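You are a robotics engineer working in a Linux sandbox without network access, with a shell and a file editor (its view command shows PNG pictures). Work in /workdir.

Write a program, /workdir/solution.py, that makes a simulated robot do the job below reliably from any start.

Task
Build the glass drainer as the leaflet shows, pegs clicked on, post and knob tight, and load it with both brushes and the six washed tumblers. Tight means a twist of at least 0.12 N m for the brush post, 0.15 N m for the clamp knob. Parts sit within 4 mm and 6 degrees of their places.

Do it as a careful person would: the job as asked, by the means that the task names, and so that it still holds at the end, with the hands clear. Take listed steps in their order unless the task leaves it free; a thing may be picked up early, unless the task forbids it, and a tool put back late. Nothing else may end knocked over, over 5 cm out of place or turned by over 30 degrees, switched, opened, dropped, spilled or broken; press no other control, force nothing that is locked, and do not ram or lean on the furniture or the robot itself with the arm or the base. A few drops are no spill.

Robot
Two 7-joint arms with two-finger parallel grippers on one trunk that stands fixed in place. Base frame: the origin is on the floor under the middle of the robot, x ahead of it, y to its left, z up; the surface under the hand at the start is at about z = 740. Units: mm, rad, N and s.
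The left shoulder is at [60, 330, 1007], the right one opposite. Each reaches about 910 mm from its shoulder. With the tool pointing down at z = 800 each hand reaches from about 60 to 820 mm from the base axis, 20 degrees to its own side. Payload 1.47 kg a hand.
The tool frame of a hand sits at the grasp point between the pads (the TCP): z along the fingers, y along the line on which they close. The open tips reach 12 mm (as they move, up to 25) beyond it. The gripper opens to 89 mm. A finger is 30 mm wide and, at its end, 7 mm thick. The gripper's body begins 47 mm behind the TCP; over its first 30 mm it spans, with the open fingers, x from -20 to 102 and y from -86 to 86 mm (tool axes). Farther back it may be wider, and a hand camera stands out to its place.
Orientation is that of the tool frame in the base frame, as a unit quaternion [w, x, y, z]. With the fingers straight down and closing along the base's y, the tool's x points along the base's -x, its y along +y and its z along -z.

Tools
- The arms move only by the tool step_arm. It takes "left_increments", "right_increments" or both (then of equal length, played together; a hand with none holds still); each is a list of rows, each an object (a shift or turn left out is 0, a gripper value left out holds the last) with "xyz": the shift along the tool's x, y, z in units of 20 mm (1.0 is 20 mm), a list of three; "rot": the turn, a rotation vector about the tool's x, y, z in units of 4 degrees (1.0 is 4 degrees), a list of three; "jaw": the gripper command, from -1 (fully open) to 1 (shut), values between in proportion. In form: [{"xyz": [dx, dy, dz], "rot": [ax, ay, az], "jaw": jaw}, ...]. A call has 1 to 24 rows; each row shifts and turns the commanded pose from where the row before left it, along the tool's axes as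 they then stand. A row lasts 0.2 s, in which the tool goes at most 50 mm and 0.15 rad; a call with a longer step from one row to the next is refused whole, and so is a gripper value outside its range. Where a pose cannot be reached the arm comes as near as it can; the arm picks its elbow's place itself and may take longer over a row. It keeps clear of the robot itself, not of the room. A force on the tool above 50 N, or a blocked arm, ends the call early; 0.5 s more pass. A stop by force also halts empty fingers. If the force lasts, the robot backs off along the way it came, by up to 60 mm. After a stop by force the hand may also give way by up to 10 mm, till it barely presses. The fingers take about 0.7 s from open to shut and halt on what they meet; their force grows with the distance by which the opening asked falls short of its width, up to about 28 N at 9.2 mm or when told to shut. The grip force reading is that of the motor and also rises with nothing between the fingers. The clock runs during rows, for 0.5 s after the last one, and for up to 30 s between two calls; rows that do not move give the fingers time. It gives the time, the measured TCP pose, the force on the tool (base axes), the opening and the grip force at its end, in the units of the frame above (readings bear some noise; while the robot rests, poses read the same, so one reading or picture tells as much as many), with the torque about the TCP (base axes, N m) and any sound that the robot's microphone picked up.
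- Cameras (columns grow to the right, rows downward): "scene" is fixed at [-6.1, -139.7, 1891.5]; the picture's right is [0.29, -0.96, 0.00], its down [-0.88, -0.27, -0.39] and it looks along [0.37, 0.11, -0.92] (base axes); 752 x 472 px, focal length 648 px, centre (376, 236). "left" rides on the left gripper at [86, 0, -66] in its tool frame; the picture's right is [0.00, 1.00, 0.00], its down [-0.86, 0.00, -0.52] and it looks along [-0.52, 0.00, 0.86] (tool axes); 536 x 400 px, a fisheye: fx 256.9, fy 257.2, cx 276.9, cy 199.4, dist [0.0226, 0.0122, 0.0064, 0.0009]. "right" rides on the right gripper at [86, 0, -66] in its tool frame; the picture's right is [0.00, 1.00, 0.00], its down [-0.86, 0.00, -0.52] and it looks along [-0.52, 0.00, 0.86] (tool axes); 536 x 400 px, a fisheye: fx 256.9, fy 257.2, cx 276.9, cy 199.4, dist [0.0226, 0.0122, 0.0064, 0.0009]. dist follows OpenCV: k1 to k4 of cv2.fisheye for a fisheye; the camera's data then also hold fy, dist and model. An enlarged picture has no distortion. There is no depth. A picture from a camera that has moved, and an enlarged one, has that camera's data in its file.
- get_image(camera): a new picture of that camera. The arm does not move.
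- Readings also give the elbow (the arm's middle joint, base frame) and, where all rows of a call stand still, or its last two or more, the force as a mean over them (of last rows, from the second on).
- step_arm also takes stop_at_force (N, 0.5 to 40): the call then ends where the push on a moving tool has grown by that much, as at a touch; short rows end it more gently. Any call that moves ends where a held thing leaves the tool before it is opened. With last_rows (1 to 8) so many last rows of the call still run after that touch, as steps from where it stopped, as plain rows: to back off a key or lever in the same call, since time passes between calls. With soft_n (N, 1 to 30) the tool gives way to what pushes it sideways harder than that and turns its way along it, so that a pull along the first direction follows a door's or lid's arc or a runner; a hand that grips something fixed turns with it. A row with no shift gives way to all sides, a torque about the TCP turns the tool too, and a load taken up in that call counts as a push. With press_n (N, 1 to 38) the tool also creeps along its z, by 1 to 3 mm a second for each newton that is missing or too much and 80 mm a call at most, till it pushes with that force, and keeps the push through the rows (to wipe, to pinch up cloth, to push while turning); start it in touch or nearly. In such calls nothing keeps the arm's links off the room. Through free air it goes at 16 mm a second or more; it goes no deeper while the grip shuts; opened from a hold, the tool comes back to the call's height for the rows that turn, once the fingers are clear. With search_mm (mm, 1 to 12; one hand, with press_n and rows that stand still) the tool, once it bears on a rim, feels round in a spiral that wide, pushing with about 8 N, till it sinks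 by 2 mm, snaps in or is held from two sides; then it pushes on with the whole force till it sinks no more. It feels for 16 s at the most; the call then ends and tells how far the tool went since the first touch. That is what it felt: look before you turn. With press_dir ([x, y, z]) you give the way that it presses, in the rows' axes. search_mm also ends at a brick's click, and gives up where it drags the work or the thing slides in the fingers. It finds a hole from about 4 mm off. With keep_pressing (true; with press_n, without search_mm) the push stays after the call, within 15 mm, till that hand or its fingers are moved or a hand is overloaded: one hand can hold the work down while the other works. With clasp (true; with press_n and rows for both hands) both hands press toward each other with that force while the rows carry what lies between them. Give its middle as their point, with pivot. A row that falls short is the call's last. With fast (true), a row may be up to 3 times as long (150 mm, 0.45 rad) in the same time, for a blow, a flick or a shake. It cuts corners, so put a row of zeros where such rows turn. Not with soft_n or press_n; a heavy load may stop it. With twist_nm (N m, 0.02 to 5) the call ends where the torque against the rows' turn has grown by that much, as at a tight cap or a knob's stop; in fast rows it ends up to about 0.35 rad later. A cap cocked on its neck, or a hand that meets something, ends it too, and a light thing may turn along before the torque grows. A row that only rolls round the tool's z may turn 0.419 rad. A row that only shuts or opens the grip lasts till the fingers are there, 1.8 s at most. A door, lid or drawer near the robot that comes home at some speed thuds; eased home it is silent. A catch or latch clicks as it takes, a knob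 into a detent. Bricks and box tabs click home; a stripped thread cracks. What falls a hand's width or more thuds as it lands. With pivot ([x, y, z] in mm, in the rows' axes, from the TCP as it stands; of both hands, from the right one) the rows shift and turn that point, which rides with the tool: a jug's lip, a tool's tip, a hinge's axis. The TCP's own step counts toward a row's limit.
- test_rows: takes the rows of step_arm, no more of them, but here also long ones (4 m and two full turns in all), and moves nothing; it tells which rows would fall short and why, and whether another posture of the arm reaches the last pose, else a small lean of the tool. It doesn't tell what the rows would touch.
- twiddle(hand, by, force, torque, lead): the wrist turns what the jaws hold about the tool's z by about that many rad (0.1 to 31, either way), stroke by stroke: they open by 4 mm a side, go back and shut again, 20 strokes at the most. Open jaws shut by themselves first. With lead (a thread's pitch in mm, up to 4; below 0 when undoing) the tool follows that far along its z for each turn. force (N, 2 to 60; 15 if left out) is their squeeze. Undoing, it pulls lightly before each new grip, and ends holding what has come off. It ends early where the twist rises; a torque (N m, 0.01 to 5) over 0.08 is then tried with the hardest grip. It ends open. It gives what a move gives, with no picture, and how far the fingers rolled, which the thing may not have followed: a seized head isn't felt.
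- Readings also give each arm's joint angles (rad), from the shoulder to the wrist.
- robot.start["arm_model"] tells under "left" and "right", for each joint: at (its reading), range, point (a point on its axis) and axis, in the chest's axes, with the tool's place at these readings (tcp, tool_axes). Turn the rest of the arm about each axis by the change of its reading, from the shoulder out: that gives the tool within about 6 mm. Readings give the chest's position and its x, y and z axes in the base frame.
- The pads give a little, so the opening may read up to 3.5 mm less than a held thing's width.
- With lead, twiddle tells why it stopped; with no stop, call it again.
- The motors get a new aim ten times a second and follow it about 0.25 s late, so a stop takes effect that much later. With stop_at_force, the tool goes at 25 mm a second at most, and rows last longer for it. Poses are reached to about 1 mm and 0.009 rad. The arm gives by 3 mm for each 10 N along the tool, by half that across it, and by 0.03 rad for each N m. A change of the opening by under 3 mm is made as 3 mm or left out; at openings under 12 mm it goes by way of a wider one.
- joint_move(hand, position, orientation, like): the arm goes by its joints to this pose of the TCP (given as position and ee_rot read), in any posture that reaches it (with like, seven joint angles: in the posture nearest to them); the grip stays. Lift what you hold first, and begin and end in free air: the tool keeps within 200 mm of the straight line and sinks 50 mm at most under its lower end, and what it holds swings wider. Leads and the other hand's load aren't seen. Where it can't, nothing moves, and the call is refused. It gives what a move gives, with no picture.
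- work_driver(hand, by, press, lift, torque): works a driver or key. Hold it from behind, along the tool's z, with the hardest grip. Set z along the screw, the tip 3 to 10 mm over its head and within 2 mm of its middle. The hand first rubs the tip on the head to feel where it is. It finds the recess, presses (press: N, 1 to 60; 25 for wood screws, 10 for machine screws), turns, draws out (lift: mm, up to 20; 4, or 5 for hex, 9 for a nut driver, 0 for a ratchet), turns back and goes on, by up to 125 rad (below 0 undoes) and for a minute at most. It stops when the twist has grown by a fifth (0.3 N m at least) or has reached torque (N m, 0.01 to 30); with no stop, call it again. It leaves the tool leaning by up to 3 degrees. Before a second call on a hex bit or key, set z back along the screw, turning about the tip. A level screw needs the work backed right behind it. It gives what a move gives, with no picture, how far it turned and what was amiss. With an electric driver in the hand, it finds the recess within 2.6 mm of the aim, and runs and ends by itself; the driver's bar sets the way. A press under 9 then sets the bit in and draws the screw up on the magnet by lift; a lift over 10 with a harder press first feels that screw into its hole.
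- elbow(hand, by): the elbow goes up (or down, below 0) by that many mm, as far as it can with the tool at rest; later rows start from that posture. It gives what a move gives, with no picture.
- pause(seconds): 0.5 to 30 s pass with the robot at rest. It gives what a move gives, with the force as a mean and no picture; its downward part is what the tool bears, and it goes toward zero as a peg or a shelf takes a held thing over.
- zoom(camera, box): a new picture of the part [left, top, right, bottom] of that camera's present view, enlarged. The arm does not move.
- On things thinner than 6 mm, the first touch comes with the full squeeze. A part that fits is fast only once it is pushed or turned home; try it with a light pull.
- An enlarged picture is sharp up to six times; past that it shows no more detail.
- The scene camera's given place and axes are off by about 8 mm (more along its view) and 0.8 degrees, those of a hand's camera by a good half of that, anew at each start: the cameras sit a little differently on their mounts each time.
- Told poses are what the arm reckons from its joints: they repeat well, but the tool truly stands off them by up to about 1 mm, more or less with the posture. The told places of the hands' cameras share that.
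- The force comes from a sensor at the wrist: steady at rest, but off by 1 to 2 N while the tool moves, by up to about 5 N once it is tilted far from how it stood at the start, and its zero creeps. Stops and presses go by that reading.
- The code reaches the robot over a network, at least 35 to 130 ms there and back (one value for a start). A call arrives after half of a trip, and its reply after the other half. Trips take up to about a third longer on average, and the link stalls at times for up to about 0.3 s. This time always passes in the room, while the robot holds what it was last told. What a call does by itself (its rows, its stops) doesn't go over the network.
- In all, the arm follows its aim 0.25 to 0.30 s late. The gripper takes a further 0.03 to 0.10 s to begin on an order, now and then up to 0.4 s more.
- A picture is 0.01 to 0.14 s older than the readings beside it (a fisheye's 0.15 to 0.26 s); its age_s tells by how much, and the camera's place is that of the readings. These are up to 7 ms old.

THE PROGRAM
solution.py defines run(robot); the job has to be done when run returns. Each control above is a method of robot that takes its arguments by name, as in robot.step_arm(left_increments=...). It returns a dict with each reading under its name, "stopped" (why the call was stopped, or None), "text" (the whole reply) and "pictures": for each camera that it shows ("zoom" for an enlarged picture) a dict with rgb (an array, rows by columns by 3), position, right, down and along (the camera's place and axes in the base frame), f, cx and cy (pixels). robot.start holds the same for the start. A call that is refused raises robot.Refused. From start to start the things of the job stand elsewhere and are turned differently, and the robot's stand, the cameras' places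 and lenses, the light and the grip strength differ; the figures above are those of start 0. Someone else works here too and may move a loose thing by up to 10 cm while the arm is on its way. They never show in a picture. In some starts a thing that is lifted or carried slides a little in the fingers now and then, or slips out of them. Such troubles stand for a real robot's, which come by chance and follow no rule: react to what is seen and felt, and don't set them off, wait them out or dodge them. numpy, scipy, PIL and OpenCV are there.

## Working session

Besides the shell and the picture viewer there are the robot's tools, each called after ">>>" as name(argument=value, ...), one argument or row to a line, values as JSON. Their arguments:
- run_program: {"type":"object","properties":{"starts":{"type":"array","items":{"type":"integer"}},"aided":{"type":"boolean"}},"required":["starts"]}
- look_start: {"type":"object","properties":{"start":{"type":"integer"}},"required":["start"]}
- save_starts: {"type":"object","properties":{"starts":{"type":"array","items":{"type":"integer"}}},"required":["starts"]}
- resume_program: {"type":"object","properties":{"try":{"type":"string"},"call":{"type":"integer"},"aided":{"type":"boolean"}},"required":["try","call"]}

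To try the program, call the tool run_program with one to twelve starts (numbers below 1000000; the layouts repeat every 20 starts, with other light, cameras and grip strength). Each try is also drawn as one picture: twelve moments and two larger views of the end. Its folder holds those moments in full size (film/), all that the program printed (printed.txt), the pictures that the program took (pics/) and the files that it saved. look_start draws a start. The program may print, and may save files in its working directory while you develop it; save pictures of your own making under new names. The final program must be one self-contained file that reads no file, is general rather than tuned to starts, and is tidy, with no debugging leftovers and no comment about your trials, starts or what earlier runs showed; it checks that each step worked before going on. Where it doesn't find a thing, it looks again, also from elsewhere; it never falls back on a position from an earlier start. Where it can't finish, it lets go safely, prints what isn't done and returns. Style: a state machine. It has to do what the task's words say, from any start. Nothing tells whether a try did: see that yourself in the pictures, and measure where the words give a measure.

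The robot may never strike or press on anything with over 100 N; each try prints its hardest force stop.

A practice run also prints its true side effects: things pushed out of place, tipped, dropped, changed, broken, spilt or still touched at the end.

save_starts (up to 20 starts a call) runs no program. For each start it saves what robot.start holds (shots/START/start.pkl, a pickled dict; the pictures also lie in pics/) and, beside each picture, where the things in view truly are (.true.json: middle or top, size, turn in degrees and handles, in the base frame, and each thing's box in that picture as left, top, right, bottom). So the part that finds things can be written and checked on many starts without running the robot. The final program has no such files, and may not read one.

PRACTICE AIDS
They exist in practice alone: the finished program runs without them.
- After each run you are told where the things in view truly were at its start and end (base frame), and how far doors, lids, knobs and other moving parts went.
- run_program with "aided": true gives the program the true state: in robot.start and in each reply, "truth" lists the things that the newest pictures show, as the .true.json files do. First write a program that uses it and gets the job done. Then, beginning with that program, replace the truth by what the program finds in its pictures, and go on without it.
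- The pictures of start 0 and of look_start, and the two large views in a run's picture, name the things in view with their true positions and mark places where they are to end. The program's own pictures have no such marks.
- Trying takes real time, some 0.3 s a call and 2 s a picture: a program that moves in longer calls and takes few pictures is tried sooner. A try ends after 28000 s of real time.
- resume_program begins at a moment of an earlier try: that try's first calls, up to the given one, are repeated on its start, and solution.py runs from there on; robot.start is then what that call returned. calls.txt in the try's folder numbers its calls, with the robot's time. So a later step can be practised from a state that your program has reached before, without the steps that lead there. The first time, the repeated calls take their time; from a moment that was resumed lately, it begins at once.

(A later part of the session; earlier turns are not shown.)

>>> run_program(
  starts=[98,83,85,87,88,90],
  aided=false,
)

```text
start 98: the program ran to its end; ended at 1388 s after 631 calls; force stops 0; side effects: none; picture: runs/050_start98/film.png
truly, at the start (base frame, mm): 
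truly, at the end (base frame, mm): drainer base middle [493.0, 97.0, 751.0], turned 107.0 degrees; washed tumbler middle [441.0, 123.0, 793.0], turned 154.0 degrees; washed tumbler middle [487.0, -34.0, 793.0], turned -169.0 degrees; washed tumbler middle [462.0, 45.0, 793.0], turned -117.0 degrees; washed tumbler middle [522.0, 149.0, 793.0], turned -121.0 degrees; washed tumbler middle [545.0, 68.0, 793.0], turned -55.0 degrees; washed tumbler middle [570.0, -10.0, 793.0], turned -43.0 degrees; brush arm middle [456.0, 216.0, 861.0], turned -74.0 degrees; drip cup middle [405.0, 200.0, 763.0], turned 108.0 degrees; glass brush middle [507.0, 232.0, 842.0], turned 45.0 degrees; drip cup middle [508.0, 232.0, 763.0], turned 80.0 degrees; glass brush middle [405.0, 201.0, 842.0], turned 138.0 degrees; draining peg middle [523.0, 147.0, 781.0], turned -86.0 degrees; brush post middle [457.0, 217.0, 814.0], turned -42.0 degrees; clamp knob middle [457.0, 217.0, 875.0], turned 86.0 degrees; arm rest middle [371.0, 448.0, 746.0], turned -85.0 degrees
the peg seems to have slid in the fingers
the peg seems to have slid in the fingers
setback in approach: the left arm did not get there: out of reach
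post tightened to 0.30 N m
knob tightened to 0.36 N m
the plate's holes are 1.4 mm off their places
the clear tumbler seems to have slid in the fingers
done

start 83: the program ran to its end; ended at 1278 s after 582 calls; force stops 0; side effects: none; picture: runs/050_start83/film.png
truly, at the start (base frame, mm): 
truly, at the end (base frame, mm): drainer base middle [600.0, -50.0, 751.0], turned -90.0 degrees; washed tumbler middle [644.0, -88.0, 793.0], turned -142.0 degrees; washed tumbler middle [644.0, 75.0, 793.0], turned -67.0 degrees; washed tumbler middle [644.0, -7.0, 793.0], turned -109.0 degrees; washed tumbler middle [557.0, -6.0, 793.0], turned -102.0 degrees; washed tumbler middle [557.0, -88.0, 793.0], turned -143.0 degrees; washed tumbler middle [557.0, 77.0, 793.0], turned -71.0 degrees; brush arm middle [601.0, -174.0, 861.0], turned -90.0 degrees; drip cup middle [654.0, -174.0, 763.0], turned 155.0 degrees; glass brush middle [653.0, -174.0, 842.0], turned -74.0 degrees; drip cup middle [546.0, -174.0, 763.0], turned 115.0 degrees; glass brush middle [547.0, -172.0, 842.0], turned -120.0 degrees; draining peg middle [557.0, -88.0, 781.0], turned -22.0 degrees; brush post middle [600.0, -174.0, 814.0], turned -60.0 degrees; clamp knob middle [600.0, -174.0, 875.0], turned 160.0 degrees; parts block middle [463.0, -383.0, 760.0], turned -91.0 degrees
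post tightened to 0.28 N m
knob tightened to 0.31 N m
the plate's holes are 1.2 mm off their places
done

start 85: the program ran to its end; ended at 1364 s after 601 calls; force stops 0; side effects: none; picture: runs/050_start85/film.png
truly, at the start (base frame, mm): 
truly, at the end (base frame, mm): drainer base middle [600.0, -64.0, 751.0], turned -84.0 degrees; washed tumbler middle [647.0, -97.0, 793.0], turned -121.0 degrees; washed tumbler middle [638.0, -16.0, 793.0], turned -95.0 degrees; washed tumbler middle [629.0, 66.0, 793.0], turned -60.0 degrees; washed tumbler middle [561.0, -108.0, 793.0], turned -50.0 degrees; washed tumbler middle [552.0, -25.0, 793.0], turned -105.0 degrees; washed tumbler middle [543.0, 57.0, 793.0], turned -35.0 degrees; brush arm middle [614.0, -187.0, 861.0], turned -84.0 degrees; drip cup middle [669.0, -182.0, 763.0], turned -127.0 degrees; glass brush middle [668.0, -181.0, 842.0], turned 119.0 degrees; drip cup middle [560.0, -194.0, 763.0], turned -53.0 degrees; glass brush middle [561.0, -193.0, 842.0], turned -118.0 degrees; draining peg middle [562.0, -107.0, 781.0], turned 89.0 degrees; brush post middle [614.0, -188.0, 814.0], turned -53.0 degrees; clamp knob middle [614.0, -188.0, 875.0], turned 8.0 degrees; parts block middle [499.0, -405.0, 760.0], turned -85.0 degrees
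post tightened to 0.29 N m
knob tightened to 0.38 N m
the plate's holes are 0.9 mm off their places
done

start 87: the program ran to its end; ended at 1341 s after 596 calls; force stops 0; side effects: none; picture: runs/050_start87/film.png
truly, at the start (base frame, mm): 
truly, at the end (base frame, mm): drainer base middle [555.0, -2.0, 751.0], turned -91.0 degrees; washed tumbler middle [598.0, -42.0, 793.0], turned 19.0 degrees; washed tumbler middle [599.0, 39.0, 793.0], turned -132.0 degrees; washed tumbler middle [601.0, 124.0, 793.0], turned -58.0 degrees; washed tumbler middle [513.0, 43.0, 793.0], turned -115.0 degrees; washed tumbler middle [511.0, -40.0, 793.0], turned -97.0 degrees; washed tumbler middle [514.0, 124.0, 793.0], turned -91.0 degrees; brush arm middle [553.0, -127.0, 861.0], turned -91.0 degrees; drip cup middle [607.0, -127.0, 763.0], turned -139.0 degrees; glass brush middle [500.0, -126.0, 842.0], turned -54.0 degrees; drip cup middle [499.0, -125.0, 763.0], turned -116.0 degrees; glass brush middle [607.0, -128.0, 842.0], turned -170.0 degrees; draining peg middle [511.0, -40.0, 781.0], turned -82.0 degrees; brush post middle [553.0, -127.0, 814.0], turned -57.0 degrees; clamp knob middle [553.0, -127.0, 875.0], turned -27.0 degrees
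looking for the peg again
setback in carry: the right arm did not get there: stopped in row 21 (right hand): the held thing left the tool; the commanded pose is now the measured one
post tightened to 0.33 N m
knob tightened to 0.31 N m
the plate's holes are 0.4 mm off their places
done

start 88: the program ran to its end; ended at 1398 s after 638 calls; force stops 0; side effects: none; picture: runs/050_start88/film.png
truly, at the start (base frame, mm): 
truly, at the end (base frame, mm): drainer base middle [601.0, 50.0, 751.0], turned -90.0 degrees; washed tumbler middle [644.0, 12.0, 793.0], turned 131.0 degrees; washed tumbler middle [643.0, 94.0, 793.0], turned -148.0 degrees; washed tumbler middle [643.0, 176.0, 793.0], turned -66.0 degrees; washed tumbler middle [555.0, 14.0, 793.0], turned 30.0 degrees; washed tumbler middle [557.0, 94.0, 793.0], turned -105.0 degrees; washed tumbler middle [558.0, 177.0, 793.0], turned -55.0 degrees; brush arm middle [601.0, -74.0, 861.0], turned 90.0 degrees; drip cup middle [655.0, -74.0, 763.0], turned -24.0 degrees; glass brush middle [655.0, -74.0, 842.0], turned 68.0 degrees; drip cup middle [546.0, -74.0, 763.0], turned -21.0 degrees; glass brush middle [546.0, -73.0, 842.0], turned -53.0 degrees; draining peg middle [557.0, 11.0, 781.0], turned -142.0 degrees; brush post middle [600.0, -75.0, 814.0], turned -63.0 degrees; clamp knob middle [600.0, -75.0, 875.0], turned -113.0 degrees
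the peg seems to have slid in the fingers
post tightened to 0.31 N m
knob tightened to 0.31 N m
the plate's holes are 0.4 mm off their places
the green tumbler seems to have slid in the fingers
setback in carry: the left arm did not get there: stopped in row 7 (left hand): the held thing left the tool; the commanded pose is now the measured one
done

start 90: the program ran to its end; ended at 1276 s after 577 calls; force stops 0; side effects: none; picture: runs/050_start90/film.png
truly, at the start (base frame, mm): 
truly, at the end (base frame, mm): drainer base middle [561.0, 29.0, 751.0], turned -95.0 degrees; washed tumbler middle [600.0, -15.0, 793.0], turned -60.0 degrees; washed tumbler middle [607.0, 68.0, 793.0], turned -151.0 degrees; washed tumbler middle [612.0, 152.0, 793.0], turned -88.0 degrees; washed tumbler middle [514.0, -6.0, 793.0], turned -127.0 degrees; washed tumbler middle [522.0, 75.0, 793.0], turned -90.0 degrees; washed tumbler middle [527.0, 157.0, 793.0], turned -38.0 degrees; brush arm middle [551.0, -96.0, 861.0], turned 85.0 degrees; drip cup middle [497.0, -91.0, 763.0], turned -76.0 degrees; glass brush middle [498.0, -91.0, 842.0], turned 171.0 degrees; drip cup middle [605.0, -99.0, 763.0], turned 133.0 degrees; glass brush middle [605.0, -101.0, 842.0], turned -3.0 degrees; draining peg middle [515.0, -7.0, 781.0], turned -164.0 degrees; brush post middle [551.0, -96.0, 814.0], turned -56.0 degrees; clamp knob middle [551.0, -96.0, 875.0], turned -138.0 degrees; arm rest middle [449.0, 374.0, 746.0], turned -83.0 degrees
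post tightened to 0.31 N m
knob tightened to 0.32 N m
the plate's holes are 1.4 mm off their places
done
```

>>> run_program(
  starts=[91,92,96,99,115],
  aided=false,
)

```text
start 91: the program ran to its end; ended at 1360 s after 608 calls; force stops 0; side effects: none; picture: runs/051_start91/film.png
truly, at the start (base frame, mm): 
truly, at the end (base frame, mm): drainer base middle [525.0, 108.0, 751.0], turned -91.0 degrees; washed tumbler middle [567.0, 68.0, 793.0], turned -21.0 degrees; washed tumbler middle [568.0, 232.0, 793.0], turned -130.0 degrees; washed tumbler middle [568.0, 151.0, 793.0], turned -138.0 degrees; washed tumbler middle [482.0, 152.0, 793.0], turned -113.0 degrees; washed tumbler middle [482.0, 69.0, 793.0], turned 48.0 degrees; washed tumbler middle [481.0, 235.0, 793.0], turned -31.0 degrees; brush arm middle [522.0, -18.0, 861.0], turned -91.0 degrees; drip cup middle [578.0, -18.0, 763.0], turned -122.0 degrees; glass brush middle [468.0, -16.0, 842.0], turned -42.0 degrees; drip cup middle [469.0, -16.0, 763.0], turned 91.0 degrees; glass brush middle [577.0, -18.0, 842.0], turned -89.0 degrees; draining peg middle [481.0, 69.0, 781.0], turned -11.0 degrees; brush post middle [523.0, -17.0, 814.0], turned -48.0 degrees; clamp knob middle [523.0, -17.0, 875.0], turned 41.0 degrees
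the peg seems to have slid in the fingers
the peg seems to have slid in the fingers
looking for the peg again
post tightened to 0.32 N m
knob tightened to 0.31 N m
the plate's holes are 2.2 mm off their places
setback in carry: the left arm did not get there: stopped in row 5 (left hand): the held thing left the tool; the commanded pose is now the measured one
done

start 92: the program ran to its end; ended at 1354 s after 607 calls; force stops 0; side effects: none; picture: runs/051_start92/film.png
truly, at the start (base frame, mm): 
truly, at the end (base frame, mm): drainer base middle [446.0, -57.0, 751.0], turned 92.0 degrees; washed tumbler middle [403.0, -18.0, 793.0], turned -154.0 degrees; washed tumbler middle [404.0, -103.0, 793.0], turned 155.0 degrees; washed tumbler middle [407.0, -184.0, 793.0], turned -65.0 degrees; washed tumbler middle [490.0, -100.0, 793.0], turned -39.0 degrees; washed tumbler middle [488.0, -17.0, 793.0], turned -80.0 degrees; washed tumbler middle [493.0, -181.0, 793.0], turned -78.0 degrees; brush arm middle [442.0, 68.0, 861.0], turned -89.0 degrees; drip cup middle [496.0, 70.0, 763.0], turned -170.0 degrees; glass brush middle [496.0, 69.0, 842.0], turned 99.0 degrees; drip cup middle [388.0, 65.0, 763.0], turned 156.0 degrees; glass brush middle [389.0, 67.0, 842.0], turned 100.0 degrees; draining peg middle [488.0, -17.0, 781.0], turned -39.0 degrees; brush post middle [442.0, 68.0, 814.0], turned -13.0 degrees; clamp knob middle [442.0, 68.0, 875.0], turned -124.0 degrees; parts block middle [398.0, -361.0, 760.0], turned -79.0 degrees
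post tightened to 0.32 N m
knob tightened to 0.33 N m
the plate's holes are 1.0 mm off their places
the clear tumbler sits beside its place
done

start 96: the program ran to its end; ended at 1370 s after 610 calls; force stops 0; side effects: none; picture: runs/051_start96/film.png
truly, at the start (base frame, mm): 
truly, at the end (base frame, mm): drainer base middle [500.0, -49.0, 751.0], turned -90.0 degrees; washed tumbler middle [542.0, -90.0, 793.0], turned 6.0 degrees; washed tumbler middle [543.0, -6.0, 793.0], turned -114.0 degrees; washed tumbler middle [543.0, 75.0, 793.0], turned -87.0 degrees; washed tumbler middle [458.0, -5.0, 793.0], turned -115.0 degrees; washed tumbler middle [456.0, -86.0, 793.0], turned -42.0 degrees; washed tumbler middle [457.0, 76.0, 793.0], turned -37.0 degrees; brush arm middle [500.0, -173.0, 861.0], turned -90.0 degrees; drip cup middle [446.0, -175.0, 763.0], turned -110.0 degrees; glass brush middle [448.0, -172.0, 842.0], turned -92.0 degrees; drip cup middle [555.0, -173.0, 763.0], turned -145.0 degrees; glass brush middle [555.0, -173.0, 842.0], turned 86.0 degrees; draining peg middle [457.0, -88.0, 781.0], turned -68.0 degrees; brush post middle [500.0, -174.0, 814.0], turned -61.0 degrees; clamp knob middle [500.0, -174.0, 875.0], turned 62.0 degrees; parts block middle [380.0, -360.0, 760.0], turned -90.0 degrees
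post tightened to 0.30 N m
knob tightened to 0.33 N m
the plate's holes are 0.8 mm off their places
done

start 99: the program ran to its end; ended at 1333 s after 594 calls; force stops 0; side effects: none; picture: runs/051_start99/film.png
truly, at the start (base frame, mm): 
truly, at the end (base frame, mm): drainer base middle [600.0, 100.0, 751.0], turned -90.0 degrees; washed tumbler middle [642.0, 60.0, 793.0], turned -41.0 degrees; washed tumbler middle [642.0, 142.0, 793.0], turned -110.0 degrees; washed tumbler middle [643.0, 225.0, 793.0], turned -89.0 degrees; washed tumbler middle [557.0, 144.0, 793.0], turned -88.0 degrees; washed tumbler middle [556.0, 63.0, 793.0], turned -134.0 degrees; washed tumbler middle [558.0, 225.0, 793.0], turned -35.0 degrees; brush arm middle [599.0, -25.0, 861.0], turned -91.0 degrees; drip cup middle [653.0, -24.0, 763.0], turned 4.0 degrees; glass brush middle [545.0, -23.0, 842.0], turned -73.0 degrees; drip cup middle [544.0, -25.0, 763.0], turned -80.0 degrees; glass brush middle [652.0, -25.0, 842.0], turned 119.0 degrees; draining peg middle [556.0, 61.0, 781.0], turned -68.0 degrees; brush post middle [599.0, -25.0, 814.0], turned -79.0 degrees; clamp knob middle [599.0, -25.0, 875.0], turned -120.0 degrees; arm rest middle [452.0, 373.0, 746.0], turned -101.0 degrees
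post tightened to 0.34 N m
knob tightened to 0.34 N m
the plate's holes are 1.3 mm off their places
done

start 115: the program ran to its end; ended at 1490 s after 687 calls; force stops 0; side effects: none; picture: runs/051_start115/film.png
truly, at the start (base frame, mm): 
truly, at the end (base frame, mm): drainer base middle [649.0, 12.0, 751.0], turned 88.0 degrees; washed tumbler middle [607.0, 53.0, 793.0], turned -170.0 degrees; washed tumbler middle [602.0, -27.0, 793.0], turned 163.0 degrees; washed tumbler middle [600.0, -110.0, 793.0], turned -49.0 degrees; washed tumbler middle [690.0, -33.0, 793.0], turned -98.0 degrees; washed tumbler middle [694.0, 51.0, 793.0], turned -113.0 degrees; washed tumbler middle [686.0, -114.0, 793.0], turned 78.0 degrees; brush arm middle [654.0, 137.0, 861.0], turned -93.0 degrees; drip cup middle [708.0, 135.0, 763.0], turned -135.0 degrees; glass brush middle [708.0, 135.0, 842.0], turned -168.0 degrees; drip cup middle [600.0, 139.0, 763.0], turned -48.0 degrees; glass brush middle [599.0, 139.0, 842.0], turned -59.0 degrees; draining peg middle [693.0, 50.0, 781.0], turned -43.0 degrees; brush post middle [653.0, 137.0, 814.0], turned 47.0 degrees; clamp knob middle [653.0, 137.0, 875.0], turned 140.0 degrees
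looking for the peg again
the peg seems to have slid in the fingers
post tightened to 0.33 N m
knob tightened to 0.31 N m
the plate's holes are 0.9 mm off their places
setback in carry: the left arm did not get there: stopped in row 5 (left hand): the held thing left the tool; the commanded pose is now the measured one
done
```

```bash
cd /workdir/dev; python - <<'EOF'
R={
98:"b 493 97 107|t 441 123|t 487 -34|t 462 45|t 522 149|t 545 68|t 570 -10|a 456 216 -74|c 405 200|r 507 232|c 508 232|r 405 201|p 523 147|o 457 217",
83:"b 600 -50 -90|t 644 -88|t 644 75|t 644 -7|t 557 -6|t 557 -88|t 557 77|a 601 -174 -90|c 654 -174|r 653 -174|c 546 -174|r 547 -172|p 557 -88|o 600 -174",
85:"b 600 -64 -84|t 647 -97|t 638 -16|t 629 66|t 561 -108|t 552 -25|t 543 57|a 614 -187 -84|c 669 -182|r 668 -181|c 560 -194|r 561 -193|p 562 -107|o 614 -188",
87:"b 555 -2 -91|t 598 -42|t 599 39|t 601 124|t 513 43|t 511 -40|t 514 124|a 553 -127 -91|c 607 -127|r 500 -126|c 499 -125|r 607 -128|p 511 -40|o 553 -127",
88:"b 601 50 -90|t 644 12|t 643 94|t 643 176|t 555 14|t 557 94|t 558 177|a 601 -74 90|c 655 -74|r 655 -74|c 546 -74|r 546 -73|p 557 11|o 600 -75",
90:"b 561 29 -95|t 600 -15|t 607 68|t 612 152|t 514 -6|t 522 75|t 527 157|a 551 -96 85|c 497 -91|r 498 -91|c 605 -99|r 605 -101|p 515 -7|o 551 -96",
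91:"b 525 108 -91|t 567 68|t 568 232|t 568 151|t 482 152|t 482 69|t 481 235|a 522 -18 -91|c 578 -18|r 468 -16|c 469 -16|r 577 -18|p 481 69|o 523 -17",
92:"b 446 -57 92|t 403 -18|t 404 -103|t 407 -184|t 490 -100|t 488 -17|t 493 -181|a 442 68 -89|c 496 70|r 496 69|c 388 65|r 389 67|p 488 -17|o 442 68",
96:"b 500 -49 -90|t 542 -90|t 543 -6|t 543 75|t 458 -5|t 456 -86|t 457 76|a 500 -173 -90|c 446 -175|r 448 -172|c 555 -173|r 555 -173|p 457 -88|o 500 -174",
99:"b 600 100 -90|t 642 60|t 642 142|t 643 225|t 557 144|t 556 63|t 558 225|a 599 -25 -91|c 653 -24|r 545 -23|c 544 -25|r 652 -25|p 556 61|o 599 -25",
115:"b 649 12 88|t 607 53|t 602 -27|t 600 -110|t 690 -33|t 694 51|t 686 -114|a 654 137 -93|c 708 135|r 708 135|c 600 139|r 599 139|p 693 50|o 653 137"}
N=dict(b=('drainer base',751),t=('washed tumbler',793),a=('brush arm',861),c=('drip cup',763),r=('glass brush',842),p=('draining peg',781),o=('brush post',814))
with open('truth.txt','w') as f:
    for k,v in R.items():
        f.write(f'{k}: '+'; '.join(f"{N[i[0]][0]} middle [{i[1]}, {i[2]}, {N[i[0]][1]}], turned {i[3] if len(i)>3 else 0} degrees" for i in map(str.split,v.split('|')))+'\n')
EOF
python tr.py | sed 's/ z \[\]//'; cd /workdir; rm -f tmp/*.png; python - <<'EOF'
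import cv2,glob,numpy as np
ims=[]
for d in sorted(glob.glob('runs/05[01]_start*')):
    im=cv2.imread(d+'/film.png')[400:600,960:1280]; im=cv2.convertScaleAbs(cv2.resize(im,(480,300),interpolation=cv2.INTER_CUBIC),alpha=1.4)
    cv2.putText(im,d.split('_')[-1],(330,290),0,0.8,(0,255,255),2); ims.append(im)
ims.append(0*ims[0]); cv2.imwrite('tmp/a.png',np.vstack([np.hstack(ims[i:i+3]) for i in range(0,12,3)]))
EOF
cat src/*.py | cmp - solution.py && echo same; grep -n -i -E "open\(|pickle|truth|debug|imwrite|start [0-9]|trial" solution.py
```

```text
98 tumblers [1.3 2.1 3.2 2.2 2.  1. ] brushes [1.3 0.5] cups [0.5 0.6] plate [0.7] turn -1.1
83 tumblers [1.1 1.1 1.1 0.3 0.4 1.3] brushes [1.  2.3] cups [0.3 0.3] plate [1.] turn 0.0
85 tumblers [1.  0.6 0.9 1.1 1.3 1.6] brushes [0.9 1. ] cups [0.8 0.3] plate [0.9] turn -0.3
87 tumblers [0.9 1.7 1.7 1.1 0.3 0.1] brushes [1.2 0.7] cups [0.4 0.7] plate [0.6] turn -0.1
88 tumblers [1.  1.  1.  3.7 0.9 1.7] brushes [0.9 1.5] cups [0.7 0.4] plate [0.8] turn 0.1
90 tumblers [1.8 0.4 2.4 1.1 0.6 0.9] brushes [0.8 1.3] cups [0.2 0.7] plate [0.6] turn -0.5
91 tumblers [0.4 1.7 1.  0.9 0.7 3.1] brushes [1.3 0.3] cups [0.5 0.3] plate [1.6] turn -0.2
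92 tumblers [1.9 1.6 0.9 1.7 0.4 0.9] brushes [0.5 1.7] cups [0.5 0.7] plate [0.5] turn -1.0
96 tumblers [2.3 0.6 1.6 2.  2.6 1. ] brushes [2.6 0.8] cups [0.9 0.6] plate [0.9] turn -0.3
99 tumblers [0.9 1.  0.4 1.1 1.9 1.4] brushes [1.6 0.9] cups [0.9 0.7] plate [0.3] turn -0.8
115 tumblers [0.4 3.1 1.7 0.8 1.4 1.3] brushes [0.5 0.6] cups [0.2 0.7] plate [0.4] turn -0.9
same
```

View /workdir/tmp/a.png

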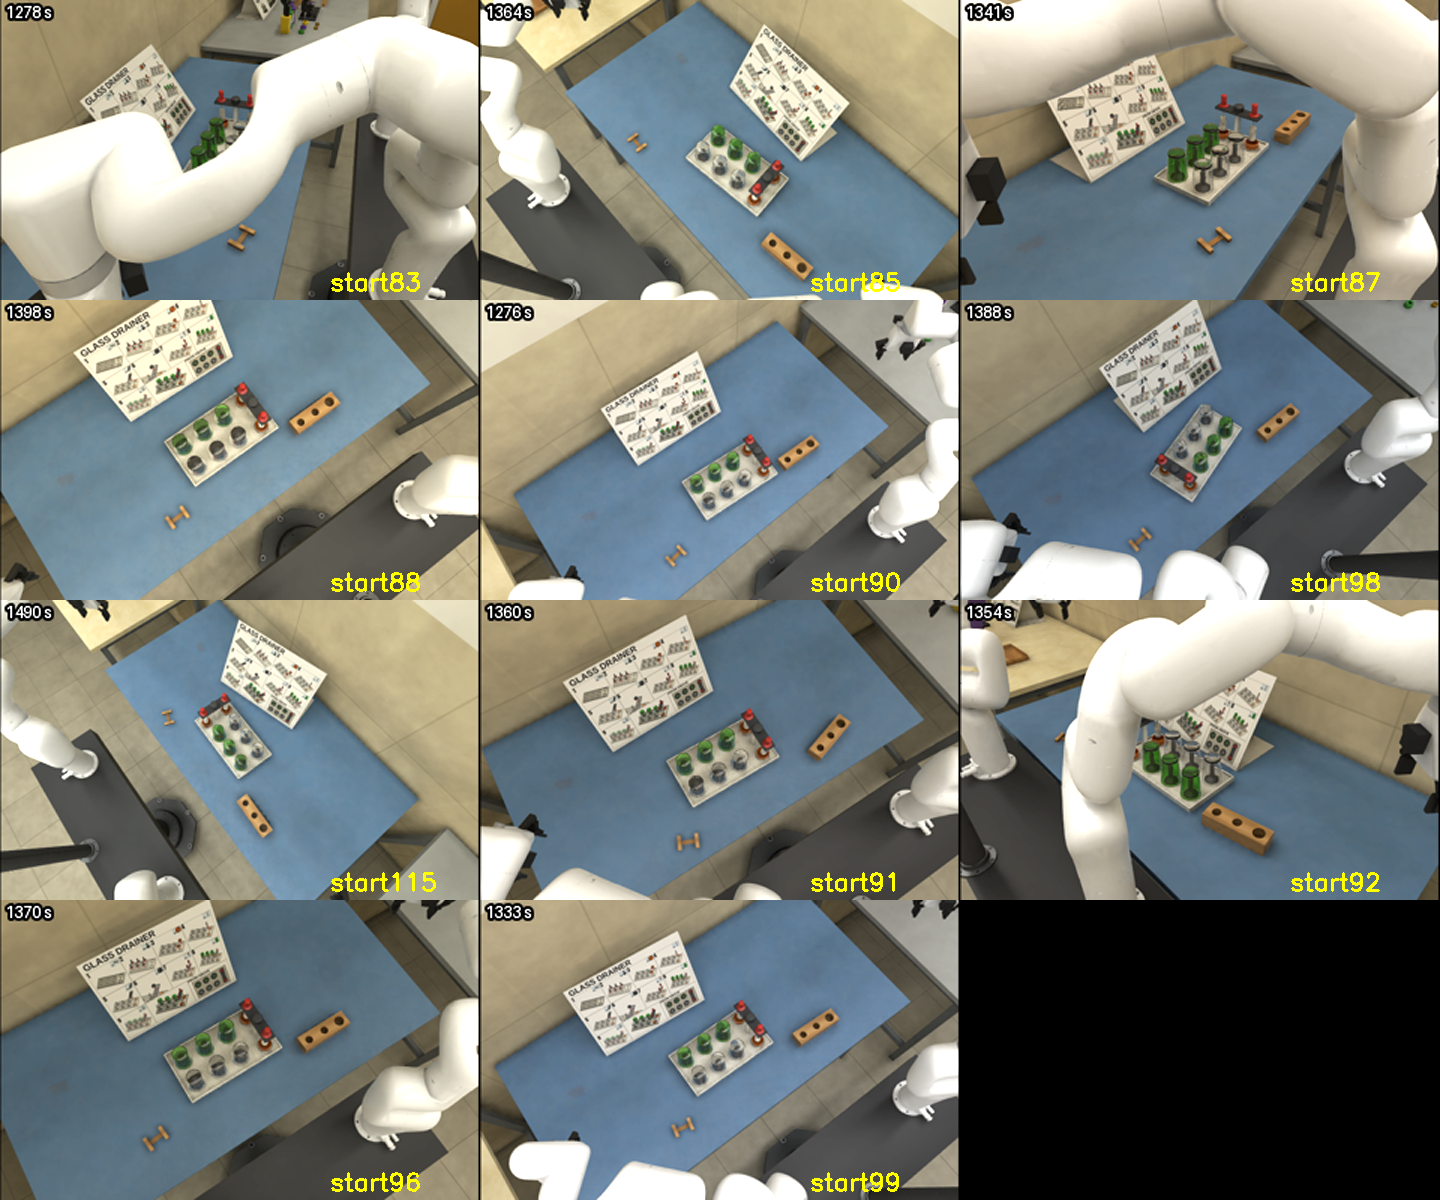

